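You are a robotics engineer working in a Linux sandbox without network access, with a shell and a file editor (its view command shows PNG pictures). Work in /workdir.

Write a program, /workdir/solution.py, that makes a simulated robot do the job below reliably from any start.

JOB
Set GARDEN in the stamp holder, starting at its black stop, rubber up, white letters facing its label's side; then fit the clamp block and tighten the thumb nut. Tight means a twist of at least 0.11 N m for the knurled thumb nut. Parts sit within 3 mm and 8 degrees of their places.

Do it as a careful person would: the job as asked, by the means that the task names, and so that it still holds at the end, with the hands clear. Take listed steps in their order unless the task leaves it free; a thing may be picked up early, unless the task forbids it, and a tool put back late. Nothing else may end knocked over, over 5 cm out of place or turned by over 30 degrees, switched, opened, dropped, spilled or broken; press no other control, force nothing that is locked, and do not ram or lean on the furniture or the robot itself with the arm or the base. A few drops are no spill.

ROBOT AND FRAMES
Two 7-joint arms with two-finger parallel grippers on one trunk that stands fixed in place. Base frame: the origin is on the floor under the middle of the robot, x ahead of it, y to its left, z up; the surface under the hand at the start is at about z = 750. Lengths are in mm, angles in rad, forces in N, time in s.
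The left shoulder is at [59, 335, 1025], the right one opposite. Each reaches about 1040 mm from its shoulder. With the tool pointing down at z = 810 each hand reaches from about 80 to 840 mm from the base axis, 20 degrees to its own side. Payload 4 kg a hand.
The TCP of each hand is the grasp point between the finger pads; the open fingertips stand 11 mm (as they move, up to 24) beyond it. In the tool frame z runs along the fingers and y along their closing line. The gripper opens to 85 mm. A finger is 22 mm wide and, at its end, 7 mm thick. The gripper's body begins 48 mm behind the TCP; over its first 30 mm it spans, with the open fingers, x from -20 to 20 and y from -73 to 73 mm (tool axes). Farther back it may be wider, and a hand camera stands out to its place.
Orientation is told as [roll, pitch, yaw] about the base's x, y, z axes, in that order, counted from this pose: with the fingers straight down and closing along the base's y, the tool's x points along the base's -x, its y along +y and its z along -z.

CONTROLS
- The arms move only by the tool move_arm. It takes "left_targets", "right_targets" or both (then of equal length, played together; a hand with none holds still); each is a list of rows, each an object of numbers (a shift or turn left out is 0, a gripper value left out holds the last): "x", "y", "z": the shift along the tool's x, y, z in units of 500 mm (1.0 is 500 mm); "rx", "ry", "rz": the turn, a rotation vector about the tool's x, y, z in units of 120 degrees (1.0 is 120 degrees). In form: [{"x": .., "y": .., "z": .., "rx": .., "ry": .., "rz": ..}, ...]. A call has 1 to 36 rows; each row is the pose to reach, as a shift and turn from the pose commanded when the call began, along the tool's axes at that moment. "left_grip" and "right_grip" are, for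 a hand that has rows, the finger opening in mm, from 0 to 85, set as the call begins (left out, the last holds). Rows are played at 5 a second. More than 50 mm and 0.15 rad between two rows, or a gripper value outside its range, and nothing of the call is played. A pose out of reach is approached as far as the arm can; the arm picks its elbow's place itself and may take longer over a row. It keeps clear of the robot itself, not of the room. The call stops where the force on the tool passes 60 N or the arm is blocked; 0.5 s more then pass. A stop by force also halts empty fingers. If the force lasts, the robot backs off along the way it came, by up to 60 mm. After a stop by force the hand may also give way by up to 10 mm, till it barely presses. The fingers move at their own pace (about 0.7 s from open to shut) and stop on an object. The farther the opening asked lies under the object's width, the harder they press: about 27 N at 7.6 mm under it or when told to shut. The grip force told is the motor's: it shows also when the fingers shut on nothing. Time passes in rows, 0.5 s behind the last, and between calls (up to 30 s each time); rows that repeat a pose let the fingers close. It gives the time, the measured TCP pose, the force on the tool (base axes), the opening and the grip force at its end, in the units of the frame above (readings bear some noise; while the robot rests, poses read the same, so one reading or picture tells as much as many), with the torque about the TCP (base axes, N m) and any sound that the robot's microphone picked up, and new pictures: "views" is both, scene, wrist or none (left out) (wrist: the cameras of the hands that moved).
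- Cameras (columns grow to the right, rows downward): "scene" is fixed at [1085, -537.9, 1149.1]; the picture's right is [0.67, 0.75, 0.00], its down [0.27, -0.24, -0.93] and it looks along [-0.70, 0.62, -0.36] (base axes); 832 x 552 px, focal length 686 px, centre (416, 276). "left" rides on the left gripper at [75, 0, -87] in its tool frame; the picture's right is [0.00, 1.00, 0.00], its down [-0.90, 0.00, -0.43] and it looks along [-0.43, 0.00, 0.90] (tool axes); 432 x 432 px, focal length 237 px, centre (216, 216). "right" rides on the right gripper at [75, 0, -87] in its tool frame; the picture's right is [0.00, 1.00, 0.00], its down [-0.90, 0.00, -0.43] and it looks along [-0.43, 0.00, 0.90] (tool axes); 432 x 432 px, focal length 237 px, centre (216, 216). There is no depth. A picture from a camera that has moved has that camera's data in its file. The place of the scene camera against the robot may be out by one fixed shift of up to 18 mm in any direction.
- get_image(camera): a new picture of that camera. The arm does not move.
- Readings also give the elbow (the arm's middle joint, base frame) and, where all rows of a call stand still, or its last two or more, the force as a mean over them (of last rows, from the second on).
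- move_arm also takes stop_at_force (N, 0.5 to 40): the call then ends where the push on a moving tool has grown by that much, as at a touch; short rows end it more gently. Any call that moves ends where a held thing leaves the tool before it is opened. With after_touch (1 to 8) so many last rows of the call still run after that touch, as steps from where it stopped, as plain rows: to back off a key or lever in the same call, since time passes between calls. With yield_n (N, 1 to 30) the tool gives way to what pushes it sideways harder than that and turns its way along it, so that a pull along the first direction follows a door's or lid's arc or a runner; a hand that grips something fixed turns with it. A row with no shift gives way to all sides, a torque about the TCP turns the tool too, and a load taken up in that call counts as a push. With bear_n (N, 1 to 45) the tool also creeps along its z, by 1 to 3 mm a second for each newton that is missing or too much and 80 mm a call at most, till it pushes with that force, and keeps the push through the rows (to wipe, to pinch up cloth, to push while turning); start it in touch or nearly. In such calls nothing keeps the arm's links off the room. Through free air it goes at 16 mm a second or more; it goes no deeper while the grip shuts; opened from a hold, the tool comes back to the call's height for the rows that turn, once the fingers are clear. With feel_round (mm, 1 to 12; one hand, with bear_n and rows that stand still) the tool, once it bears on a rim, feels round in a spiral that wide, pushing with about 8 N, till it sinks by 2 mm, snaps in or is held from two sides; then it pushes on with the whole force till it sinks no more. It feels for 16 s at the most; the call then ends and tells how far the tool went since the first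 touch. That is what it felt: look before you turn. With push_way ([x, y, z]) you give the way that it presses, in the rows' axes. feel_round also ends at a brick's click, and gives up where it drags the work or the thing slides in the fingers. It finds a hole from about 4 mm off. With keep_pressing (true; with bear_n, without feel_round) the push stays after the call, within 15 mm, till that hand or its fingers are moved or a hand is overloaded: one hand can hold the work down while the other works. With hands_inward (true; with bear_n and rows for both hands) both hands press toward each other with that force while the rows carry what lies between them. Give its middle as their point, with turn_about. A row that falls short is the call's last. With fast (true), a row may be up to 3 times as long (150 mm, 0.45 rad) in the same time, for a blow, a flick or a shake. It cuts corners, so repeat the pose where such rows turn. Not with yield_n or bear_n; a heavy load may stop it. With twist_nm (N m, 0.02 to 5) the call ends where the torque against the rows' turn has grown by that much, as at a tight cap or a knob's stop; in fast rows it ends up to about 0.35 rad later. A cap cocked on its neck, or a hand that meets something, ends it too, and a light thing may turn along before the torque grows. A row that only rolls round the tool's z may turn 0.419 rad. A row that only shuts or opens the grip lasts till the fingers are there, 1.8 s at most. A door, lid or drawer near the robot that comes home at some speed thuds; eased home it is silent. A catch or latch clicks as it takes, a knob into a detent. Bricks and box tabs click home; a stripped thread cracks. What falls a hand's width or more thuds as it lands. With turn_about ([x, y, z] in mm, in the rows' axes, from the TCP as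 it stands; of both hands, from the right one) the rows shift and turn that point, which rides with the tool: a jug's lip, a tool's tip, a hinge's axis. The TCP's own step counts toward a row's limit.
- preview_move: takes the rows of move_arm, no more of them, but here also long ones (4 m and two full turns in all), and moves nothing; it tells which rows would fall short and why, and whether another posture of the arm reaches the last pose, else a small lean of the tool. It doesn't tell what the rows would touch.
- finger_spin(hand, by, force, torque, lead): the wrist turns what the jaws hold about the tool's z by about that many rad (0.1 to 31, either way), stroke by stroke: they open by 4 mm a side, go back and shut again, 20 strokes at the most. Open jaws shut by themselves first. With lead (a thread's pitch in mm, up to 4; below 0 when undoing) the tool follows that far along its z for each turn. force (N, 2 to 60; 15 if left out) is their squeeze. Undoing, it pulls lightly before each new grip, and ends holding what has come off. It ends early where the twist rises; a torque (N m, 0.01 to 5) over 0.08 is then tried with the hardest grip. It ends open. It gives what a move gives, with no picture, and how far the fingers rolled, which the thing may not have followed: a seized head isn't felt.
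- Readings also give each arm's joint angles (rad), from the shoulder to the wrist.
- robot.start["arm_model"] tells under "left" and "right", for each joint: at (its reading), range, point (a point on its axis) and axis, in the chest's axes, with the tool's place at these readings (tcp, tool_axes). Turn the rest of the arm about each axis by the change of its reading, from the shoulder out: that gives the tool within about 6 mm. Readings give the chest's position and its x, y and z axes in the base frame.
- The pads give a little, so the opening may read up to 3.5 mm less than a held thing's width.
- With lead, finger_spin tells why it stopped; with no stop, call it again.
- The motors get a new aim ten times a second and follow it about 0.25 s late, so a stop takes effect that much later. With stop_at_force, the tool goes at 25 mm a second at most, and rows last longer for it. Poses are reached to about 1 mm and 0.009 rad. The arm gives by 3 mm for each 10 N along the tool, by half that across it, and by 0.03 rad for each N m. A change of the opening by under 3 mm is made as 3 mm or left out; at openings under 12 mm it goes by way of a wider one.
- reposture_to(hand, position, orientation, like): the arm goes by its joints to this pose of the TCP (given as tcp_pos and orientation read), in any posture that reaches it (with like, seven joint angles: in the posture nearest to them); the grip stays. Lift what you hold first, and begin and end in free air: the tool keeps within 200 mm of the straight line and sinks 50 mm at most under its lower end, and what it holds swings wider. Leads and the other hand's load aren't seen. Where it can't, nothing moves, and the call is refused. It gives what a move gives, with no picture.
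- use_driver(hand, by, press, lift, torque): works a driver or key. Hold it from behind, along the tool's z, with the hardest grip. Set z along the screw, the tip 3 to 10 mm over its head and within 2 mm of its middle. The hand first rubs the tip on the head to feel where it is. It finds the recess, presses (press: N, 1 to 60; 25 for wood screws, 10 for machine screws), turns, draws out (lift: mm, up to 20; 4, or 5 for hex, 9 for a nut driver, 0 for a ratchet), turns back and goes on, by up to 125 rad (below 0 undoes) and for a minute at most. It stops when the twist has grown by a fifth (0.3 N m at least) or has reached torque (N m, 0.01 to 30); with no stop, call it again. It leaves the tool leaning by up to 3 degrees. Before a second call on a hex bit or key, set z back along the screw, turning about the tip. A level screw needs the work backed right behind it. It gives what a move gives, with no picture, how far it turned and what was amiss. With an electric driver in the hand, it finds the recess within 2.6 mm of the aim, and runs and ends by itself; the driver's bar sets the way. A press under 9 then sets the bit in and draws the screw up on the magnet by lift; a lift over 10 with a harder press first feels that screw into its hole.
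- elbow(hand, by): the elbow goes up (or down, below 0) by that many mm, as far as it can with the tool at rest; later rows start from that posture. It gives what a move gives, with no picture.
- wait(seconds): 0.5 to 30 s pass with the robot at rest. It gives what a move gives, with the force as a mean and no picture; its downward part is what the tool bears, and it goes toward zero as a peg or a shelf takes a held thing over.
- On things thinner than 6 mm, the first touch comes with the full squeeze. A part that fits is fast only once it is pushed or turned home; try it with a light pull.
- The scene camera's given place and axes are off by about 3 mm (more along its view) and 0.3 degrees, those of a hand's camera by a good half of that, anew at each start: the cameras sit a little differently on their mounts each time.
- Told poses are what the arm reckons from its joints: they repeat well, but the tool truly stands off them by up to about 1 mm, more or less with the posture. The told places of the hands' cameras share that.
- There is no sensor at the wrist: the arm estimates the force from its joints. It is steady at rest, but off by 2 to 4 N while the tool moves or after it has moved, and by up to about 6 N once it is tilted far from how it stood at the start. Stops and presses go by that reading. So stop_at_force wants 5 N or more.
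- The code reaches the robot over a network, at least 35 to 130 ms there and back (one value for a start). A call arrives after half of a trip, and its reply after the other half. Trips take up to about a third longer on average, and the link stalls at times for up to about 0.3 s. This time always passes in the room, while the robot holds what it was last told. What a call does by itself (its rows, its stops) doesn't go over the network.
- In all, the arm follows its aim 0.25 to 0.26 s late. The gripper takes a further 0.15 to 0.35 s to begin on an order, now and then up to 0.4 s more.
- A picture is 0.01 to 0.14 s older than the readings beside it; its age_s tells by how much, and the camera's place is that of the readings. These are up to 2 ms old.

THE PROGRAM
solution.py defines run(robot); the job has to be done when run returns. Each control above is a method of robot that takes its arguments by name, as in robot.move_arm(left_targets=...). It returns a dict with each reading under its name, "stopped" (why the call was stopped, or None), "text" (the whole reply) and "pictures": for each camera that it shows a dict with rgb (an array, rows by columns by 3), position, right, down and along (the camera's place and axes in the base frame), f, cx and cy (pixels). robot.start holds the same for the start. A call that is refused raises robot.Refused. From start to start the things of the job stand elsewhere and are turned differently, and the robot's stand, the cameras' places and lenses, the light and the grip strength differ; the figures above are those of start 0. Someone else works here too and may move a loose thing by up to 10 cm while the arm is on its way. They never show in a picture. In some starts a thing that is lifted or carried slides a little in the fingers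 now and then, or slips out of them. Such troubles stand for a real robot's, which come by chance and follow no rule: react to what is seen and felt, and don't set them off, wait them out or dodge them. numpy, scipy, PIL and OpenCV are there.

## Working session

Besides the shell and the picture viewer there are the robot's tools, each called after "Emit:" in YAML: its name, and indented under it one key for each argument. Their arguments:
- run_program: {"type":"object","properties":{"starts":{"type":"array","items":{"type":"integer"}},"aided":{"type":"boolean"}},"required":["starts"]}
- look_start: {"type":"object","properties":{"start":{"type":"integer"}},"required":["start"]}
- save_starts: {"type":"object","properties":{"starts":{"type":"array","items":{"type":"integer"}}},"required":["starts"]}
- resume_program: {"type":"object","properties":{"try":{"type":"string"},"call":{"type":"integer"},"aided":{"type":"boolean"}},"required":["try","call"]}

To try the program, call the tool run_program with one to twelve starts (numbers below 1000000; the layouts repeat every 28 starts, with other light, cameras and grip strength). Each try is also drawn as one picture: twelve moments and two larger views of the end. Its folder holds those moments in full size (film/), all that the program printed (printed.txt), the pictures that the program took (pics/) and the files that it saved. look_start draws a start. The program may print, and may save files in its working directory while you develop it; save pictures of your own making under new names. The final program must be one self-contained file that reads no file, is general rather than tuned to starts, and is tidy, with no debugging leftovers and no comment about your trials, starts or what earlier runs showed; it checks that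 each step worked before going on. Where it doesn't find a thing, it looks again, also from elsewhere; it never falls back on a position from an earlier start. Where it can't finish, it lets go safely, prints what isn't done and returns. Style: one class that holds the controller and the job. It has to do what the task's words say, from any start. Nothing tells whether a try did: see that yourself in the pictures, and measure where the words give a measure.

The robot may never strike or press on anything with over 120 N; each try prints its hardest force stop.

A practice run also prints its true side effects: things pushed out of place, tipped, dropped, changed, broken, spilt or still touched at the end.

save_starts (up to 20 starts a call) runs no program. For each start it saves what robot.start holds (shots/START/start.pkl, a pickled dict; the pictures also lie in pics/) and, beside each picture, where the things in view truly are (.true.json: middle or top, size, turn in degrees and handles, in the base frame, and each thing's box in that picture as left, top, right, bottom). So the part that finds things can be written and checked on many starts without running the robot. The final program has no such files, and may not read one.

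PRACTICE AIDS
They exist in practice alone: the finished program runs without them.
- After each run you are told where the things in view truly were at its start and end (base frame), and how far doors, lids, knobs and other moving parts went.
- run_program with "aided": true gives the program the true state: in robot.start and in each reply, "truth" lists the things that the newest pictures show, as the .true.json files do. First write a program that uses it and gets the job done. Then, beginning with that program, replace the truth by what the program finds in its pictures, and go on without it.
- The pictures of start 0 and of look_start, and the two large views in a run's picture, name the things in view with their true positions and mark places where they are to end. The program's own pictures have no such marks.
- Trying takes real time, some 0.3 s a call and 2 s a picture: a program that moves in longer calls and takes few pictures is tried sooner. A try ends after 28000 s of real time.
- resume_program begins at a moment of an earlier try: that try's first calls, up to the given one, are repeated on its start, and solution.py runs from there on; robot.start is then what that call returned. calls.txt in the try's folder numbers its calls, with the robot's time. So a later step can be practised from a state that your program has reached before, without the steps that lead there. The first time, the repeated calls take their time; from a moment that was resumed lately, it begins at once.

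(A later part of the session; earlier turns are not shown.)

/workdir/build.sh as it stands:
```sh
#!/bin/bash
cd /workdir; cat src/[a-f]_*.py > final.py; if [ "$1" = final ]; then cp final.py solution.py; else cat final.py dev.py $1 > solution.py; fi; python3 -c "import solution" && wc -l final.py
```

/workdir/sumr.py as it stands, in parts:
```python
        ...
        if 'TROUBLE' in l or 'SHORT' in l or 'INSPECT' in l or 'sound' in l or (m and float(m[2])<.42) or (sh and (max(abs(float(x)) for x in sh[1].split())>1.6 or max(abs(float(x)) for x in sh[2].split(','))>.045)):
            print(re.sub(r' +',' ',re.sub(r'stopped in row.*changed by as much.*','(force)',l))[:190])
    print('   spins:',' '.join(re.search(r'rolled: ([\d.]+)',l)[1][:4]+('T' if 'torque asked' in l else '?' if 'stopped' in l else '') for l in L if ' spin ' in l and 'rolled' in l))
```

Emit:
run_program:
  starts: [5010,74,90]
  aided: true

```text
start 5010: the program ran to its end; ended at 647 s after 219 calls; force stops 0; side effects: none; picture: runs/032_start5010/film.png
truly, at the start (base frame, mm): stamp holder middle [731.0, -117.0, 776.0], turned 93.0 degrees; letter g block middle [549.0, -215.0, 775.0], turned 37.0 degrees; letter a block middle [702.0, 48.0, 775.0], turned -38.0 degrees; letter r block middle [639.0, -145.0, 775.0], turned 55.0 degrees; letter d block middle [591.0, -313.0, 775.0], turned 72.0 degrees; letter e block middle [507.0, 38.0, 775.0], turned -142.0 degrees; letter n block middle [507.0, -90.0, 775.0], turned 20.0 degrees; clamp block middle [660.0, 155.0, 767.0], turned 159.0 degrees; knurled thumb nut middle [508.0, 194.0, 765.0], turned 6.0 degrees; letter o block middle [590.0, -210.0, 775.0], turned -86.0 degrees; letter t block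 middle [655.0, -280.0, 775.0], turned -83.0 degrees; green craft board middle [600.0, -40.0, 754.0], turned -90.0 degrees; letter s block middle [590.0, 195.0, 775.0], turned -86.0 degrees; wide script tape roll middle [825.0, -301.0, 770.0], turned -121.0 degrees; double-sided tape roll middle [788.0, -388.0, 754.0], turned 177.0 degrees; small kraft tape roll middle [860.0, -274.0, 756.0], turned -168.0 degrees
truly, at the end (base frame, mm): stamp holder middle [635.0, 0.0, 779.0], turned 94.0 degrees; letter g block middle [641.0, -80.0, 789.0], turned 94.0 degrees; letter a block middle [639.0, -60.0, 789.0], turned 94.0 degrees; letter r block middle [638.0, -40.0, 789.0], turned 94.0 degrees; letter d block middle [637.0, -20.0, 789.0], turned 94.0 degrees; letter e block middle [635.0, 0.0, 789.0], turned 94.0 degrees; letter n block middle [634.0, 20.0, 789.0], turned 94.0 degrees; clamp block middle [630.0, 64.0, 781.0], turned 94.0 degrees; knurled thumb nut middle [631.0, 63.0, 796.0], turned -144.0 degrees
truly, parts that move: bead page marker turns from -100 (shut) to 100 (open) degrees: 0.4 at the start, 0.4 to 0.4 on the way, 0.4 at the end; bead page marker turns from -100 (shut) to 100 (open) degrees: 0.4 at the start, 0.4 to 0.4 on the way, 0.4 at the end; bead page marker turns from -100 (shut) to 100 (open) degrees: 0.4 at the start, 0.4 to 0.4 on the way, 0.4 at the end
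GARDEN is set and clamped, and the nut is tight.
hor Gr Al Rr Dr El Nl cll nul hor

start 74: the program ran to its end; ended at 769 s after 275 calls; force stops 0; side effects: none; picture: runs/032_start74/film.png
truly, at the start (base frame, mm): stamp holder middle [625.0, 85.0, 779.0], turned 88.0 degrees; letter g block middle [482.0, -146.0, 775.0], turned 25.0 degrees; letter a block middle [600.0, -42.0, 775.0], turned -99.0 degrees; letter r block middle [704.0, 27.0, 775.0], turned 9.0 degrees; letter d block middle [489.0, -198.0, 775.0], turned 109.0 degrees; letter e block middle [556.0, 297.0, 775.0], turned -89.0 degrees; letter n block middle [545.0, 140.0, 775.0], turned -50.0 degrees; clamp block middle [504.0, 261.0, 767.0], turned -180.0 degrees; knurled thumb nut middle [558.0, 0.0, 765.0], turned 28.0 degrees; letter s block middle [593.0, 292.0, 775.0], turned -87.0 degrees; green craft board middle [600.0, 57.0, 754.0], turned -91.0 degrees; letter o block middle [587.0, -113.0, 775.0], turned -87.0 degrees; pen cap middle [749.0, 340.0, 756.0], turned -88.0 degrees; letter t block middle [652.0, -183.0, 775.0], turned -84.0 degrees; curl of backing paper middle [816.0, 62.0, 753.0], its own corners [[845.0, 72.0, 750.0], [797.0, 35.0, 750.0], [797.0, 35.0, 756.0], [845.0, 72.0, 756.0]], 77% lying open
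truly, at the end (base frame, mm): stamp holder middle [626.0, 81.0, 779.0], turned 87.0 degrees; letter g block middle [623.0, 1.0, 789.0], turned 88.0 degrees; letter a block middle [624.0, 21.0, 789.0], turned 88.0 degrees; letter r block middle [624.0, 41.0, 789.0], turned 88.0 degrees; letter d block middle [625.0, 61.0, 789.0], turned 88.0 degrees; letter e block middle [626.0, 81.0, 789.0], turned 88.0 degrees; letter n block middle [627.0, 101.0, 789.0], turned 88.0 degrees; clamp block middle [629.0, 145.0, 781.0], turned 87.0 degrees; knurled thumb nut middle [629.0, 145.0, 796.0], turned 142.0 degrees; letter s block middle [592.0, 292.0, 775.0], turned -87.0 degrees
truly, parts that move: bead page marker turns from -100 (shut) to 100 (open) degrees: 0.4 at the start, 0.4 to 0.4 on the way, 0.4 at the end; journal front cover turns from 0 (shut) to 180 (open) degrees: 180 at the start, 180 to 180 on the way, 180 at the end; bead page marker turns from -100 (shut) to 100 (open) degrees: 0.4 at the start, 0.4 to 0.4 on the way, 0.4 at the end; bead page marker turns from -100 (shut) to 100 (open) degrees: 0.4 at the start, 0.4 to 0.4 on the way, 0.4 at the end; squared page turns from 0 (shut) to 180 (open) degrees: 180 at the start, 180 to 180 on the way, 180 at the end; checked page turns from 0 (shut) to 180 (open) degrees: -0 at the start, -0 to -0 on the way, -0 at the end
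Looking again: the N is not in the fingers.
GARDEN is set and clamped, and the nut is tight.
Gl Al Rl Rl Dl ?E El El Nl ! Nl Nl Nl cll nul hor

start 90: the program ran to its end; ended at 583 s after 202 calls; force stops 0; side effects: none; picture: runs/032_start90/film.png
truly, at the start (base frame, mm): stamp holder middle [650.0, -87.0, 779.0], turned -90.0 degrees; letter g block middle [703.0, -97.0, 775.0], turned -57.0 degrees; letter a block middle [710.0, -155.0, 775.0], turned 160.0 degrees; letter r block middle [493.0, -295.0, 775.0], turned -106.0 degrees; letter d block middle [510.0, -191.0, 775.0], turned -13.0 degrees; letter e block middle [664.0, -225.0, 775.0], turned -114.0 degrees; letter n block middle [604.0, -37.0, 775.0], turned 100.0 degrees; clamp block middle [503.0, -131.0, 767.0], turned 44.0 degrees; knurled thumb nut middle [515.0, -391.0, 761.0], turned -2.0 degrees; letter s block middle [590.0, 145.0, 775.0], turned -86.0 degrees; letter t block middle [655.0, -330.0, 775.0], turned -83.0 degrees; green craft board middle [600.0, -90.0, 754.0], turned -90.0 degrees; letter o block middle [590.0, -260.0, 775.0], turned -86.0 degrees; double-sided tape roll middle [788.0, -438.0, 754.0], turned 177.0 degrees; wide script tape roll middle [825.0, -351.0, 770.0], turned -121.0 degrees; botanical book page middle [858.0, -428.0, 750.0], its own corners [[770.0, -390.0, 750.0], [805.0, -508.0, 750.0], [947.0, -466.0, 750.0], [912.0, -348.0, 750.0]], 100% lying open
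truly, at the end (base frame, mm): stamp holder middle [650.0, -84.0, 779.0], turned -90.0 degrees; letter g block middle [650.0, -4.0, 789.0], turned -90.0 degrees; letter a block middle [649.0, -24.0, 789.0], turned -90.0 degrees; letter r block middle [650.0, -44.0, 789.0], turned -90.0 degrees; letter d block middle [650.0, -64.0, 789.0], turned -90.0 degrees; letter e block middle [650.0, -84.0, 789.0], turned -90.0 degrees; letter n block middle [650.0, -104.0, 789.0], turned -90.0 degrees; clamp block middle [650.0, -148.0, 781.0], turned 90.0 degrees; knurled thumb nut middle [650.0, -148.0, 796.0], turned -11.0 degrees; letter t block middle [655.0, -330.0, 775.0], turned -83.0 degrees; letter o block middle [590.0, -260.0, 775.0], turned -86.0 degrees
truly, parts that move: bead page marker turns from -100 (shut) to 100 (open) degrees: 0.4 at the start, 0.4 to 0.4 on the way, 0.4 at the end; bead page marker turns from -100 (shut) to 100 (open) degrees: 0.4 at the start, 0.4 to 0.4 on the way, 0.4 at the end; bead page marker turns from -100 (shut) to 100 (open) degrees: 0.4 at the start, 0.4 to 0.4 on the way, 0.4 at the end
GARDEN is set and clamped, and the nut is tight.
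Gr Ar Rr Dr Er Nr clr nur hol
```

```bash
cd /workdir; for r in 032_start5010 032_start74 032_start90; do awk '/TAKE clamp/{f=1} /TAKE nut/{f=0} f' runs/$r/log.txt | grep -E "SHORT|inhand" | sed -E 's/stopped in row.*/(stop)/; s/ +/ /g' | cut -c1-130; done; ./build.sh final; cp -r src bak/src_033; cp solution.py bak/solution_033.py; md5sum solution.py; awk 'length>120' solution.py | wc -l
```

```text
 305.6 inhand clamp m0.71 n54 shift [ 0.61 -0.01 0.56] rot [0.0, 0.021, -0.0] w 20.0 TRUTH d=[-0.5 -0.8 -0.7] yaw 94.2/94.0 tilt 0
 308.6 inhand clamp m0.79 n54 shift [-0.46 0.16 0.28] rot [0.0, 0.015, 0.0] w 20.0 TRUTH d=[-0.5 -0.2 -1.1] yaw 93.6/94.0 tilt 0
 311.2 play l 6 SHORT err [ 0.7 0.3 -16.1] [0.002, 0.002, -0.0] F [-2.0, -0.6, 1.1] w 20.0 (stop)
 312.3 play l 4 SHORT err [ 0. -0.2 -16.1] [-0.002, 0.0, -0.0] F [-2.8, 0.2, 0.8] w 20.0 (stop)
 316.9 play l 2 SHORT err [ 0.3 1.6 16.9] [-0.004, -0.002, -0.001] F [-1.3, -0.3, -0.4] w 20.0 (stop)
 476.6 inhand clamp m0.68 n54 shift [-1.16 -0.51 0.06] rot [-0.0, 0.01, 0.0] w 20.1 TRUTH d=[-0.3 0. 0.1] yaw 87.2/87.0 tilt 0
 479.9 inhand clamp m0.77 n54 shift [-0.43 0.07 -0.11] rot [-0.0, 0.018, 0.001] w 20.1 TRUTH d=[-0.6 0.1 -0.3] yaw 86.8/87.0 tilt 
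 482.5 play l 6 SHORT err [ -0.2 0.3 -16.9] [0.002, 0.0, -0.0] F [0.0, 0.2, -0.3] w 20.1 (stop)
 264.2 inhand clamp m0.78 n54 shift [-0.4 0.12 0.16] rot [-0.0, 0.009, -0.0] w 20.0 TRUTH d=[-0.4 -0.2 -0.1] yaw -90.3/89.0 tilt 0
 267.4 inhand clamp m0.77 n54 shift [-0.05 -0.01 -0.09] rot [0.0, 0.012, -0.001] w 20.0 TRUTH d=[ 0.2 -0.2 0.4] yaw -89.7/90.0 til
 270.7 play r 6 SHORT err [ 0.3 -0.1 -7.3] [-0.0, -0.0, 0.0] F [-0.5, -2.1, -1.4] w 20.0 (stop)
1677 final.py
22508682cba610202ef47d2b89fc9a60  solution.py
0
```

Emit:
run_program:
  starts: [7010,8000,9010,10008,11006,12001]

```text
start 7010: the program ran to its end; ended at 662 s after 230 calls; force stops 0; side effects: none; picture: runs/033_start7010/film.png
truly, at the start (base frame, mm): stamp holder middle [662.0, 19.0, 779.0], turned -83.0 degrees; letter g block middle [724.0, -124.0, 775.0], turned -30.0 degrees; letter a block middle [560.0, 207.0, 775.0], turned -161.0 degrees; letter r block middle [748.0, -31.0, 775.0], turned 17.0 degrees; letter d block middle [672.0, -108.0, 775.0], turned -23.0 degrees; letter e block middle [564.0, 72.0, 775.0], turned -66.0 degrees; letter n block middle [752.0, 165.0, 775.0], turned 1.0 degrees; clamp block middle [543.0, -100.0, 767.0], turned 124.0 degrees; knurled thumb nut middle [528.0, -192.0, 765.0], turned 93.0 degrees; letter o block middle [627.0, -156.0, 775.0], turned -88.0 degrees; letter t block middle [689.0, -228.0, 775.0], turned -85.0 degrees; letter s block middle [639.0, 249.0, 775.0], turned -88.0 degrees; green craft board middle [642.0, 14.0, 754.0], turned -92.0 degrees; wide script tape roll middle [875.0, -251.0, 770.0], turned -121.0 degrees
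truly, at the end (base frame, mm): stamp holder middle [661.0, 23.0, 779.0], turned -83.0 degrees; letter g block middle [652.0, 102.0, 789.0], turned -83.0 degrees; letter a block middle [654.0, 82.0, 789.0], turned -83.0 degrees; letter r block middle [657.0, 62.0, 789.0], turned -84.0 degrees; letter d block middle [659.0, 42.0, 789.0], turned -83.0 degrees; letter e block middle [662.0, 23.0, 789.0], turned -83.0 degrees; letter n block middle [664.0, 3.0, 789.0], turned -83.0 degrees; clamp block middle [669.0, -40.0, 781.0], turned 96.0 degrees; knurled thumb nut middle [669.0, -41.0, 796.0], turned -114.0 degrees
truly, parts that move: bead page marker turns from -100 (shut) to 100 (open) degrees: 0.4 at the start, 0.4 to 0.4 on the way, 0.4 at the end; bead page marker turns from -100 (shut) to 100 (open) degrees: 0.4 at the start, 0.4 to 0.4 on the way, 0.4 at the end; bead page marker turns from -100 (shut) to 100 (open) degrees: 0.4 at the start, 0.4 to 0.4 on the way, 0.4 at the end
GARDEN is set and clamped, and the nut is tight.

start 8000: the program ran to its end; ended at 697 s after 250 calls; force stops 0; side effects: none; picture: runs/033_start8000/film.png
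truly, at the start (base frame, mm): stamp holder middle [699.0, -130.0, 779.0], turned -56.0 degrees; letter g block middle [591.0, -221.0, 775.0], turned -8.0 degrees; letter a block middle [601.0, 85.0, 775.0], turned 107.0 degrees; letter r block middle [489.0, 63.0, 775.0], turned -68.0 degrees; letter d block middle [631.0, -382.0, 775.0], turned 72.0 degrees; letter e block middle [664.0, 220.0, 760.0], turned 1.0 degrees; letter n block middle [538.0, 163.0, 775.0], turned 11.0 degrees; clamp block middle [542.0, -372.0, 767.0], turned 41.0 degrees; knurled thumb nut middle [574.0, -16.0, 765.0], turned 172.0 degrees; letter s block middle [591.0, 136.0, 775.0], turned -88.0 degrees; letter o block middle [579.0, -269.0, 775.0], turned -88.0 degrees; pen cap middle [749.0, 240.0, 756.0], turned -88.0 degrees; black journal pen middle [747.0, 294.0, 755.0], turned -88.0 degrees; letter t block middle [642.0, -341.0, 775.0], turned -85.0 degrees; green craft board middle [594.0, -100.0, 754.0], turned -92.0 degrees; meadow sticker photo middle [816.0, 323.0, 751.0], turned -90.0 degrees
truly, at the end (base frame, mm): stamp holder middle [676.0, -138.0, 779.0], turned -78.0 degrees; letter g block middle [659.0, -60.0, 789.0], turned -78.0 degrees; letter a block middle [664.0, -79.0, 789.0], turned -78.0 degrees; letter r block middle [668.0, -99.0, 789.0], turned -78.0 degrees; letter d block middle [672.0, -119.0, 789.0], turned -78.0 degrees; letter e block middle [676.0, -138.0, 789.0], turned -78.0 degrees; letter n block middle [680.0, -158.0, 789.0], turned -78.0 degrees; clamp block middle [689.0, -201.0, 781.0], turned 102.0 degrees; knurled thumb nut middle [689.0, -201.0, 796.0], turned -79.0 degrees; letter t block middle [641.0, -341.0, 775.0], turned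 -85.0 degrees; letter o block middle [579.0, -269.0, 775.0], turned -88.0 degrees
truly, parts that move: bead page marker turns from -100 (shut) to 100 (open) degrees: 0.4 at the start, 0.4 to 0.4 on the way, 0.4 at the end; bead page marker turns from -100 (shut) to 100 (open) degrees: 0.4 at the start, 0.4 to 0.4 on the way, 0.4 at the end; bead page marker turns from -100 (shut) to 100 (open) degrees: 0.4 at the start, 0.4 to 0.4 on the way, 0.4 at the end
GARDEN is set and clamped, and the nut is tight.

start 9010: the program ran to its end; ended at 1314 s after 479 calls; force stops 0; side effects: none; picture: runs/033_start9010/film.png
truly, at the start (base frame, mm): stamp holder middle [648.0, 100.0, 779.0], turned -13.0 degrees; letter g block middle [660.0, -251.0, 760.0], turned 157.0 degrees; letter a block middle [541.0, 1.0, 775.0], turned -97.0 degrees; letter r block middle [681.0, -92.0, 775.0], turned 87.0 degrees; letter d block middle [554.0, -157.0, 775.0], turned -54.0 degrees; letter e block middle [717.0, 337.0, 775.0], turned -79.0 degrees; letter n block middle [677.0, 241.0, 775.0], turned 42.0 degrees; clamp block middle [640.0, -32.0, 767.0], turned -110.0 degrees; knurled thumb nut middle [540.0, 190.0, 765.0], turned 94.0 degrees; letter s block middle [640.0, 296.0, 775.0], turned -86.0 degrees; letter o block middle [641.0, -109.0, 775.0], turned -86.0 degrees; green craft board middle [651.0, 62.0, 754.0], turned -90.0 degrees; letter t block middle [707.0, -178.0, 775.0], turned -83.0 degrees; pen cap middle [799.0, 390.0, 756.0], turned -88.0 degrees; black journal pen middle [797.0, 444.0, 755.0], turned -88.0 degrees
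truly, at the end (base frame, mm): stamp holder middle [615.0, 136.0, 779.0], turned -90.0 degrees; letter g block middle [615.0, 216.0, 789.0], turned -90.0 degrees; letter a block middle [615.0, 196.0, 789.0], turned -90.0 degrees; letter r block middle [615.0, 176.0, 789.0], turned -90.0 degrees; letter d block middle [615.0, 156.0, 789.0], turned -90.0 degrees; letter e block middle [615.0, 136.0, 789.0], turned -90.0 degrees; letter n block middle [615.0, 116.0, 789.0], turned -90.0 degrees; clamp block middle [615.0, 72.0, 781.0], turned -89.0 degrees; knurled thumb nut middle [615.0, 72.0, 796.0], turned -28.0 degrees; letter s block middle [640.0, 297.0, 775.0], turned -86.0 degrees
truly, parts that move: bead page marker turns from -100 (shut) to 100 (open) degrees: 0.4 at the start, 0.4 to 0.4 on the way, 0.4 at the end; bead page marker turns from -100 (shut) to 100 (open) degrees: 0.4 at the start, 0.4 to 0.4 on the way, 0.4 at the end; bead page marker turns from -100 (shut) to 100 (open) degrees: 0.4 at the start, 0.4 to 0.4 on the way, 0.4 at the end
Looking again: the holder is not in the fingers.
Looking again: the G is not in the fingers.
Looking again: the G has shifted in the fingers.
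Looking again: the E is not in the fingers.
Looking again: the E is not in the fingers.
GARDEN is set and clamped, and the nut is tight.

start 10008: the program ran to its end; ended at 596 s after 209 calls; force stops 0; side effects: none; picture: runs/033_start10008/film.png
truly, at the start (base frame, mm): stamp holder middle [649.0, -127.0, 779.0], turned -88.0 degrees; letter g block middle [576.0, -184.0, 775.0], turned -157.0 degrees; letter a block middle [715.0, -128.0, 775.0], turned 156.0 degrees; letter r block middle [528.0, 55.0, 775.0], turned 144.0 degrees; letter d block middle [473.0, -277.0, 766.0], turned -56.0 degrees; letter e block middle [589.0, -97.0, 775.0], turned 150.0 degrees; letter n block middle [596.0, -21.0, 775.0], turned 106.0 degrees; clamp block middle [639.0, 73.0, 767.0], turned -178.0 degrees; knurled thumb nut middle [608.0, -358.0, 765.0], turned -73.0 degrees; letter s block middle [580.0, 102.0, 775.0], turned -84.0 degrees; letter o block middle [596.0, -303.0, 775.0], turned -84.0 degrees; green craft board middle [599.0, -132.0, 754.0], turned -88.0 degrees; letter t block middle [664.0, -370.0, 775.0], turned -81.0 degrees; pen cap middle [749.0, 240.0, 756.0], turned -88.0 degrees; curl of backing paper middle [816.0, -38.0, 753.0], its own corners [[845.0, -28.0, 750.0], [797.0, -65.0, 750.0], [797.0, -65.0, 756.0], [845.0, -28.0, 756.0]], 77% lying open
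truly, at the end (base frame, mm): stamp holder middle [651.0, -125.0, 779.0], turned -87.0 degrees; letter g block middle [648.0, -46.0, 789.0], turned -87.0 degrees; letter a block middle [649.0, -66.0, 789.0], turned -87.0 degrees; letter r block middle [649.0, -86.0, 789.0], turned -87.0 degrees; letter d block middle [650.0, -106.0, 789.0], turned -87.0 degrees; letter e block middle [651.0, -126.0, 789.0], turned -87.0 degrees; letter n block middle [652.0, -145.0, 789.0], turned -87.0 degrees; clamp block middle [654.0, -190.0, 781.0], turned -88.0 degrees; knurled thumb nut middle [654.0, -189.0, 796.0], turned 70.0 degrees; letter o block middle [596.0, -303.0, 775.0], turned -84.0 degrees; letter t block middle [664.0, -370.0, 775.0], turned -81.0 degrees
truly, parts that move: bead page marker turns from -100 (shut) to 100 (open) degrees: 0.4 at the start, 0.4 to 0.4 on the way, 0.4 at the end; bead page marker turns from -100 (shut) to 100 (open) degrees: 0.4 at the start, 0.4 to 0.4 on the way, 0.4 at the end; bead page marker turns from -100 (shut) to 100 (open) degrees: 0.4 at the start, 0.4 to 0.4 on the way, 0.4 at the end; squared page turns from 0 (shut) to 180 (open) degrees: 180 at the start, 180 to 180 on the way, 180 at the end; checked page turns from 0 (shut) to 180 (open) degrees: -0 at the start, -0 to -0 on the way, -0 at the end; journal front cover turns from 0 (shut) to 180 (open) degrees: 180 at the start, 180 to 180 on the way, 180 at the end
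GARDEN is set and clamped, and the nut is tight.

start 11006: the program ran to its end; ended at 1192 s after 417 calls; force stops 0; side effects: none; picture: runs/033_start11006/film.png
truly, at the start (base frame, mm): stamp holder middle [624.0, 99.0, 779.0], turned -175.0 degrees; letter g block middle [486.0, -111.0, 775.0], turned 111.0 degrees; letter a block middle [566.0, 239.0, 775.0], turned 88.0 degrees; letter r block middle [533.0, 394.0, 775.0], turned -54.0 degrees; letter d block middle [539.0, -135.0, 775.0], turned 68.0 degrees; letter e block middle [694.0, 193.0, 775.0], turned 99.0 degrees; letter n block middle [664.0, 237.0, 775.0], turned 61.0 degrees; clamp block middle [516.0, 203.0, 767.0], turned -109.0 degrees; knurled thumb nut middle [494.0, 13.0, 765.0], turned -64.0 degrees; letter o block middle [580.0, -34.0, 775.0], turned -86.0 degrees; letter s block middle [581.0, 371.0, 775.0], turned -86.0 degrees; letter t block middle [645.0, -104.0, 775.0], turned -83.0 degrees; green craft board middle [590.0, 136.0, 754.0], turned -90.0 degrees; pen cap middle [749.0, 440.0, 756.0], turned -88.0 degrees
truly, at the end (base frame, mm): stamp holder middle [597.0, 112.0, 779.0], turned -116.0 degrees; letter g block middle [632.0, 184.0, 789.0], turned -116.0 degrees; letter a block middle [623.0, 166.0, 789.0], turned -116.0 degrees; letter r block middle [614.0, 148.0, 789.0], turned -116.0 degrees; letter d block middle [605.0, 130.0, 789.0], turned -116.0 degrees; letter e block middle [597.0, 112.0, 789.0], turned -116.0 degrees; letter n block middle [588.0, 94.0, 789.0], turned -116.0 degrees; clamp block middle [570.0, 55.0, 781.0], turned 65.0 degrees; knurled thumb nut middle [569.0, 54.0, 796.0], turned 103.0 degrees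; letter s block middle [581.0, 371.0, 775.0], turned -86.0 degrees
truly, parts that move: bead page marker turns from -100 (shut) to 100 (open) degrees: 0.4 at the start, 0.4 to 0.4 on the way, 0.4 at the end; bead page marker turns from -100 (shut) to 100 (open) degrees: 0.4 at the start, 0.4 to 0.4 on the way, 0.4 at the end; bead page marker turns from -100 (shut) to 100 (open) degrees: 0.4 at the start, 0.4 to 0.4 on the way, 0.4 at the end; checked page turns from 0 (shut) to 180 (open) degrees: -0 at the start, -0 to -0 on the way, -0 at the end
Looking again: the R is not in the fingers.
Looking again: the fingers did not get the R.
Looking again: the D is not in the fingers.
Looking again: the clamp is not in the fingers.
GARDEN is set and clamped, and the nut is tight.

start 12001: the program ran to its end; ended at 3251 s after 1071 calls; force stops 0; side effects: letter d on the floor; picture: runs/033_start12001/film.png
truly, at the start (base frame, mm): stamp holder middle [712.0, 114.0, 779.0], turned -53.0 degrees; letter g block middle [751.0, -136.0, 760.0], turned -88.0 degrees; letter a block middle [512.0, 80.0, 775.0], turned -25.0 degrees; letter r block middle [500.0, -86.0, 775.0], turned -144.0 degrees; letter d block middle [538.0, -278.0, 775.0], turned -110.0 degrees; letter e block middle [643.0, -99.0, 775.0], turned -65.0 degrees; letter n block middle [598.0, 97.0, 775.0], turned 123.0 degrees; clamp block middle [725.0, -204.0, 766.0], turned 58.0 degrees; knurled thumb nut middle [586.0, -236.0, 765.0], turned -13.0 degrees; letter o block middle [590.0, -160.0, 775.0], turned -86.0 degrees; letter t block middle [655.0, -230.0, 775.0], turned -83.0 degrees; letter s block middle [590.0, 245.0, 775.0], turned -86.0 degrees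; green craft board middle [600.0, 10.0, 754.0], turned -90.0 degrees; double-sided tape roll middle [788.0, -338.0, 754.0], turned 177.0 degrees; wide script tape roll middle [825.0, -251.0, 770.0], turned -121.0 degrees
truly, at the end (base frame, mm): stamp holder middle [659.0, 70.0, 779.0], turned -97.0 degrees; letter g block middle [669.0, 150.0, 789.0], turned -97.0 degrees; letter a block middle [666.0, 130.0, 789.0], turned -97.0 degrees; letter r block middle [664.0, 110.0, 789.0], turned -97.0 degrees; letter e block middle [643.0, -99.0, 775.0], turned -65.0 degrees; letter n block middle [598.0, 97.0, 775.0], turned 123.0 degrees; clamp block middle [725.0, -204.0, 766.0], turned 59.0 degrees; knurled thumb nut middle [586.0, -236.0, 765.0], turned -13.0 degrees; letter s block middle [590.0, 245.0, 775.0], turned -86.0 degrees
truly, parts that move: bead page marker turns from -100 (shut) to 100 (open) degrees: 0.4 at the start, 0.4 to 0.4 on the way, 0.4 at the end; bead page marker turns from -100 (shut) to 100 (open) degrees: 0.4 at the start, 0.4 to 0.4 on the way, 0.4 at the end; bead page marker turns from -100 (shut) to 100 (open) degrees: 0.4 at the start, 0.4 to 0.4 on the way, 0.4 at the end; squared page turns from 0 (shut) to 180 (open) degrees: 180 at the start, 180 to 180 on the way, 180 at the end; journal front cover turns from 0 (shut) to 180 (open) degrees: 180 at the start, 180 to 180 on the way, 180 at the end
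Looking again: the G is not in the fingers.
Looking again: the G is not in the fingers.
Looking again: the D is not in the fingers.
Looking again: the D is not in the fingers.
Looking again: not all parts are to be seen.
Looking again: not all parts are to be seen.
Looking again: not all parts are to be seen.
Looking again: not all parts are to be seen.
Looking again: the D is not where it was.
Looking again: not all parts are to be seen.
Looking again: not all parts are to be seen.
Looking again: not all parts are to be seen.
Looking again: not all parts are to be seen.
Looking again: not all parts are to be seen.
Not done: the D is not in its place; the E is not in its place; the N is not in its place; the clamp is not in its place; the nut is not in its place; the nut is not tight; the work is not checked.
```

```bash
cd /workdir; md5sum solution.py; ls runs | tail -12; ls runs/033_start12001; cat runs/033_start12001/printed.txt
```

```text
22508682cba610202ef47d2b89fc9a60  solution.py
029_start6001
030_start5010
031_start5010
032_start5010
032_start74
032_start90
033_start10008
033_start11006
033_start12001
033_start7010
033_start8000
033_start9010
calls.txt
film
film.png
pics
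printed.txt
solution.py
Looking again: the G is not in the fingers.
Looking again: the G is not in the fingers.
Looking again: the D is not in the fingers.
Looking again: the D is not in the fingers.
Looking again: not all parts are to be seen.
Looking again: not all parts are to be seen.
Looking again: not all parts are to be seen.
Looking again: not all parts are to be seen.
Looking again: the D is not where it was.
Looking again: not all parts are to be seen.
Looking again: not all parts are to be seen.
Looking again: not all parts are to be seen.
Looking again: not all parts are to be seen.
Looking again: not all parts are to be seen.
Not done: the D is not in its place; the E is not in its place; the N is not in its place; the clamp is not in its place; the nut is not in its place; the nut is not tight; the work is not checked.
```

```bash
cd /workdir; cat src/e_plan.py
```

```text
# ------------------------------------------------------------------------------ planning the moves

ORDER = [*WORD, "clamp", "nut"]
GAP = 13.0
# The heights of clutter to allow for off the board; the lower ones serve where a part has got among it.
CLUTTER = (45, 20, 0)
OUTLINE = corners(np.r_[gripper_boxes(20), finger_boxes(OPEN)]).reshape(-1, 3)
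SKINS = {kind: skin(MODELS[kind].boxes if kind == "holder" else [solid(kind)], 1.0)
         for kind in ("block", "clamp", "nut", "holder")}
MAP_CORNER, MAP_SIZE = np.array([150.0, -750.0]), np.array([950, 1500])
# The room that the fingers need along the holder, in its frame.
LANE = (-90, -30, 3), (80, 30, 40)
# The turns after which a part is as good as before.
SYMMETRIES = {"block": np.eye(4)[None], "holder": np.eye(4)[None], "clamp": np.array(TURNS[::2]),
              "nut": np.array([flip @ spin for flip in TURNS[::4]
                               for spin in pose_of(axes=turn(Z, np.radians(np.arange(0, 360, 15))))])}


def upright_turns(kind):
    return SYMMETRIES[kind][SYMMETRIES[kind][:, 2, 2] > 0]


def place_of(name):
    """Where a letter, the clamp or the nut belongs, in the holder's frame."""
    if name in WORD:
        width, _, height = SIZES["block"]
        return pose_of((STOP_X + (WORD.index(name) + 0.5) * width, 0, FLOOR_Z + height / 2))
    return pose_of((STUD_X, 0, FLOOR_Z + (name == "nut") * SIZES["clamp"][2] + SIZES[name][2] / 2))


@functools.lru_cache(None)
def gripper_skin(width):
    """Points on the fingers, as they close on a part of this width, and on the rest of the hand."""
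    boxes = gripper_boxes(width + GAP)
    return (skin(np.r_[finger_boxes(width)[[0, 4]], boxes[[0, 1, 4, 5]]], 6.5),
            skin(boxes[[2, 3, 6, 7, 8, 9, 10]], 20))


def grasps_of(kind, closings, depths, offsets, leans=(0, 15, 25, 35)):
    """The tool poses in a part's frame by which it can be held, with their widths and costs.

    The fingertips pass the middle by one of the depths, unless the ground under the part forbids it.
    """
    half, rows = solid(kind)[1], []
    ups = [Z] if kind == "holder" else np.r_[np.eye(3), -np.eye(3)]
    for across, up, depth, lean, way, offset, flip in itertools.product(
            closings, ups, depths, leans, (1, -1), offsets, (1, -1)):
        variants = (lean > 0 and offset != 0) + (lean > 30 and depth != depths[0])
        if up @ across or (way < 0 and not lean) or (variants and kind != "holder"):
            continue
        side, sine, cosine = way * np.cross(across, up), np.sin(np.radians(lean)), np.cos(np.radians(lean))
        back, width = cosine * up + sine * side, 2 * half @ across
        tip = (max(-depth * cosine, 1.3 + 11 * sine - half @ np.abs(up)) * up + offset * side
               + (lean > 30) * max(-depth * sine, 1.3 + 11 * cosine - half @ np.abs(side)) * side)
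        pose = pose_of(tip + back * tip_length(width), np.c_[np.cross(back, flip * across), flip * across, -back])
        final = (depth, lean, across[1], up[2], tip[0]) == (depths[0], 0, 1, 1, 4 if kind == "block" else 0)
        cost = (tip @ side / 30) ** 2 + 0.4 * (depth != depths[0]) + 0.3 * (width > 25)
        rows.append((pose, width, cost, final))
    return SimpleNamespace(**dict(zip(("poses", "widths", "costs", "final"), map(np.array, zip(*rows)))))


def subset(grasps, which):
    return SimpleNamespace(**{name: rows[which] for name, rows in vars(grasps).items()})


def holder_grasps():
    """The grasps to carry the holder by, and those that keep it still clear of the turning hand."""
    grasps = grasps_of("holder", [Y], (17, 13), (-88, -30, -12, 0, 12, 30, 88), (0, 15, 25, 35, 55))
    body = apply(grasps.poses, gripper_skin(SIZES["holder"][1])[1])
    over = (np.abs(body[..., 0]) < 105) & (np.abs(body[..., 1]) < 20) & (body[..., 2] < 31)
    apart = np.hypot(body[..., 0] - STUD_X, body[..., 1]).min(1)
    return (subset(grasps, ~over.any(1) & which) for which in (True, apart > 135))


GRASPS = {"block": grasps_of("block", [X, Y, Z], (3, -1), (0, 4, -4)),
          "clamp": grasps_of("clamp", [X, Y, Z], (-1, -2.5), [0]), "nut": grasps_of("nut", [Y, Z], (3.8, 0), [0])}
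GRASPS["holder"], STEADYING = holder_grasps()
# The tool's place for turning the nut, in the holder's frame, with its fingertips just over the clamp.
TURNING = pose_of((STUD_X, 0, FLOOR_Z + SIZES["clamp"][2] + 2.5 + tip_length(SIZES["nut"][0])), DOWN)


def cells(points):
    index = (points[..., :2] - MAP_CORNER + 0.5).astype(np.int32).clip(0, MAP_SIZE - 1)
    return index[..., 0], index[..., 1]


def grown(heights, radius):
    return cv2.dilate(heights, cv2.getStructuringElement(cv2.MORPH_ELLIPSE, (2 * radius + 1,) * 2))


def relief_of(board, things, clutter_height):
    """Maps of the work place: heights as they are and with a margin, and the way to the next thing.

    With the margin, the table beside and behind the board counts as cluttered up to some height.
    """
    rim = apply(board, corners([solid("board")])[0, [1, 3, 7, 5]])
    off_board, tops = np.ones(MAP_SIZE, np.uint8), np.zeros(MAP_SIZE, np.float32)
    cv2.fillConvexPoly(off_board, np.transpose(cells(rim)[::-1]).copy(), 0)
    ground = grown(np.float32(BOARD_Z - BOARD_SIZE[2] * off_board), 1)
    clutter = np.clip((cv2.distanceTransform(off_board, cv2.DIST_L2, 3) - 45) / 2, 0, clutter_height)
    clutter[:cells(rim)[0].min()] = 0
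    for thing in things:
        points = apply(thing.pose, SKINS[thing.kind])
        np.maximum.at(tops, cells(points), points[:, 2])
    return SimpleNamespace(board=board, tight=np.maximum(ground, grown(tops, 1)),
                           wide=np.maximum(ground + clutter, grown(tops, 7) + 4),
                           room=cv2.distanceTransform(np.uint8(tops == 0), cv2.DIST_L2, 5))


def headroom(heights, poses, points):
    """For each pose, how far the lowest of its points stays over a map of heights."""
    chunks = (apply(np.float32(some), np.float32(points)) for some in np.array_split(poses, len(poses) // 500 + 1))
    return np.concatenate([(world[..., 2] - heights[cells(world)]).min(-1) for world in chunks])


def reach_costs(arm, tools):
    """The strain of poses and of the way up from them; those near a failed one cost more."""
    costs = np.maximum(strain(arm, tools), strain(arm, shifted(tools, 50 * Z)))
    for failed in arm.shunned:
        near = np.linalg.norm(tools[..., :3, 3] - failed[:3, 3], axis=-1) < 25
        costs = costs + 2.0 * (near & ((tools[..., :3, :3] * failed[:3, :3]).sum((-1, -2)) > 2.9))
    return costs


def grasp_costs(arms, relief, grasps, poses):
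    """The cost of holding a part at each pose, with each hand, by each grasp."""
    tools = poses[:, None] @ grasps.poses
    costs = np.full((len(HANDS),) + tools.shape[:2], np.inf)
    for width in set(grasps.widths):
        which = (tools[..., 2, 2] < -0.5) & (np.abs(tools[..., 2, 1]) < 0.5) & (grasps.widths == width)
        some, (fingers, body) = tools[which], gripper_skin(width)
        cost = np.array([reach_costs(arms[hand], some) for hand in HANDS])
        cost += 1.5 * (1 + some[:, 2, 2]) + np.abs(some[:, 2, 1])
        for heights, points, least, price in ((relief.wide, body, 3, np.inf), (relief.tight, fingers, 1, np.inf),
                                              (relief.wide, fingers, 1, 0.7), (relief.wide, body, 12, 0.2)):
            live = np.flatnonzero(np.isfinite(cost).any(0))
            cost[:, live[headroom(heights, some[live], points) < least]] += price
        costs[:, which] = cost
    return costs.transpose(1, 0, 2)


def resting_poses(kind, relief):
    """Poses on free spots of the board where a part may be set down on its way."""
    places = apply(relief.board, np.insert(grid(np.arange(-250, 251, 10), np.arange(-85, 86, 10)), 2, 0, 1))[:, :2]
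    room, spots = relief.room[cells(places)], []
    while room.max() > np.linalg.norm(solid(kind)[1]) + 12 and len(spots) < 24:
        spots.append(places[room.argmax()])
        room = np.where(np.linalg.norm(places - spots[-1], axis=1) < 40, 0, room)
    sides = {"block": TURNS[:4], "clamp": TURNS[:1], "nut": TURNS[1:2]}[kind]
    rests = [np.eye(3), ON_SIDE @ ON_SIDE] + [ON_SIDE @ side[:3, :3] for side in sides]
    axes = np.concatenate([turn(Z, np.radians(np.arange(0, 360, 30))) @ rest for rest in rests])
    return settle(kind, relief.board, np.reshape(spots, (-1, 2)).repeat(len(axes), 0),
                  np.tile(axes, (len(spots), 1, 1)))


def ways_to_take(part):
    """The poses that a part may be taken for, and their costs.

    The closing fingers square it up, so it may count as a little turned or, if it is tipped, as half righted.
    """
    tilt = untwist(pose_of(axes=level(part.kind, part.pose) @ part.pose[:3, :3].T))[3:]
    ways = [(0 * Z, 0)] + [(tilt / 2, 1)] * int(np.linalg.norm(tilt) > 0.1)
    ways += [(0.3 * Z, 5), (-0.3 * Z, 5)] * (part.kind != "holder")
    rotations, costs = map(np.array, zip(*ways))
    pivot = pose_of(apply(part.pose, part.model.boxes[0].mean(0)))
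    poses = pivot @ pose_of(axes=Rotation.from_rotvec(rotations).as_matrix()) @ inverse(pivot) @ part.pose
    turns = upright_turns(part.kind) if part.sided else SYMMETRIES[part.kind]
    return (poses[:, None] @ turns).reshape(-1, 4, 4), costs.repeat(len(turns))


def plan_move(arms, relief, part, goals, arriving):
    """The first move of the cheapest way to one of the goals, by way of rests on the board if need be.

    Arriving is the cost of reaching each goal with each hand by each grasp.
    """
    grasps, (starts, misfits) = GRASPS[part.kind], ways_to_take(part)
    leaving = grasp_costs(arms, relief, grasps, starts) + grasps.costs + misfits[:, None, None]
    ends, onward = goals, arriving
    if (leaving.min(0) + arriving.min(0)).min() > 2.2 and part.kind != "holder":
        rests = resting_poses(part.kind, relief)
        detour = sum(np.linalg.norm(rests[:, :3, 3] - end[:3, 3], axis=1) for end in (part.pose, goals[0])) / 800
        holding = grasp_costs(arms, relief, grasps, rests)
        ends = np.r_[goals, rests]
        for _ in range(4):
            left = (holding + grasps.costs + onward.min(0)).min((1, 2)) + 1.5 + detour
            onward = np.r_[arriving, holding + left[:, None, None]]
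    total = leaving.min(0) + onward.min(0)
    if not np.isfinite(total.min()):
        return None
    hand, k = np.unravel_index(total.argmin(), total.shape)
    end = onward[:, hand, k].argmin()
    return SimpleNamespace(hand=HANDS[hand], grasp=grasps.poses[k], width=grasps.widths[k], cost=total.min(),
                           start=starts[leaving[:, hand, k].argmin()], end=ends[end], last=end < len(goals))


def seating_costs(arms, kind, goals):
    """The cost of putting a part into the holder, at each goal, with each hand, by each grasp."""
    grasps = GRASPS[kind]
    costs = np.stack([reach_costs(arms[hand], goals[:, None] @ grasps.poses) for hand in HANDS], 1)
    costs += 0.3 * (grasps.poses[:, 0, 0] < 0) * (kind == "block")
    return np.where(grasps.final & (goals[:, None, None, 2, 2] * grasps.poses[:, 2, 2] < -0.9), costs, np.inf)


def tightening_costs(arms, relief, holders, spare):
    """For each pose of the holder, the cost of each hand steadying it by each grasp while the other turns."""
    costs = grasp_costs(arms, relief, STEADYING, holders) if relief else np.stack(
        [reach_costs(arms[hand], holders[:, None] @ STEADYING.poses) for hand in HANDS], 1)
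    for k, (helper, turner) in enumerate((HANDS, HANDS[::-1])):
        turning = posture(arms[turner], holders[:, None] @ TURNING)
        apart = (posture(arms[helper], holders[:, None] @ STEADYING.poses).wrist - turning.wrist)[..., 1]
        costs[:, k] += np.where((apart * (1 - 2 * k) > 135 + spare) & (turning.spare > spare), 0, np.inf)
    return costs


def work_costs(arms, relief, holders, spare):
    """How ill each pose of the holder suits the job, with some mm of reach and room to spare."""
    feet = apply(holders, corners([[(-70 - spare / 2, -12, 0), (55 + spare / 2, 12, 0)]])[0])
    fine = (past_edge(relief.board, feet)[0].max(1) < 0) & (holders[:, 2, 2] > 0.998)
    costs = np.where(fine, tightening_costs(arms, None, holders, spare).min((1, 2)), np.inf)
    for name in (WORD[0], WORD[2], WORD[-1]):
        tools = holders @ pose_of(place_of(name)[:3, 3] + 30 * Z, DOWN)
        reach = np.max([posture(arms[hand], tools).spare for hand in HANDS], 0)
        costs += np.where(reach > spare + 8, np.maximum(1 - reach / 80, 0) / 2, np.inf)
    live = np.flatnonzero(np.isfinite(costs))
    costs[live[headroom(relief.tight, holders[live], skin([LANE], 8)) < 0]] = np.inf
    return costs


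def in_lane(holder, part):
    points = apply(inverse(holder.pose) @ part.pose, SKINS[part.kind])
    return ((points > LANE[0]) & (points < LANE[1])).all(1).any()


def work_poses(arms, relief, lasting, holder):
    """The best poses to bring the holder to, and their costs; lasting maps what will stay on the board."""
    places = apply(relief.board, np.insert(grid(np.arange(-260, 261, 8), np.arange(-92, 93, 8)), 2, 0, 1))[:, :2]
    turns = np.radians(np.arange(-180, 180, 7.5))
    axes = turn(Z, turns) @ level("holder", holder.pose)
    poses = pose_of(np.insert(places, 2, BOARD_Z + STUD_Z, 1)[:, None], axes).reshape(-1, 4, 4)
    costs = np.linalg.norm(poses[:, :2, 3] - holder.pose[:2, 3], axis=1) / 100 + np.tile(np.abs(turns), len(places))
    room = relief.room[cells(apply(poses, np.linspace(-84 * X, 84 * X, 12)))].min(1) - SIZES["holder"][1] / 2
    poses, costs = poses[room > 10], (costs + np.maximum(28 - room, 0) / 15)[room > 10]
    costs += work_costs(arms, relief, poses, 45)
    best = np.argsort(costs)[:600]
    costs = costs[best] + tightening_costs(arms, lasting, poses[best], 45).min((1, 2)) / 2
    return poses[best], costs


def viewpoints(point, heading, distance):
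    """Tool poses from which the hand's camera looks at a point, and how far each is from the one asked."""
    swerves, leans = grid(np.radians(np.arange(-180, 180, 15)), (0, 0.2, 0.4, 0.6)).T
    sight = CAMERA_AT + distance * unit(Z - 0.2 * X)
    for hand, side in zip(HANDS, (1, -1)):
        out = unit((point - (0, 330 * side, 0)) * (1, 1, 0))
        axes = turn(np.cross(out, Z), leans) @ turn(Z, heading + swerves) @ DOWN
        costs = np.abs(swerves) + 2 * leans + max(0, -side * point[1]) / 150
        yield hand, raised(pose_of(point - axes @ sight, axes), OUTLINE), costs
```

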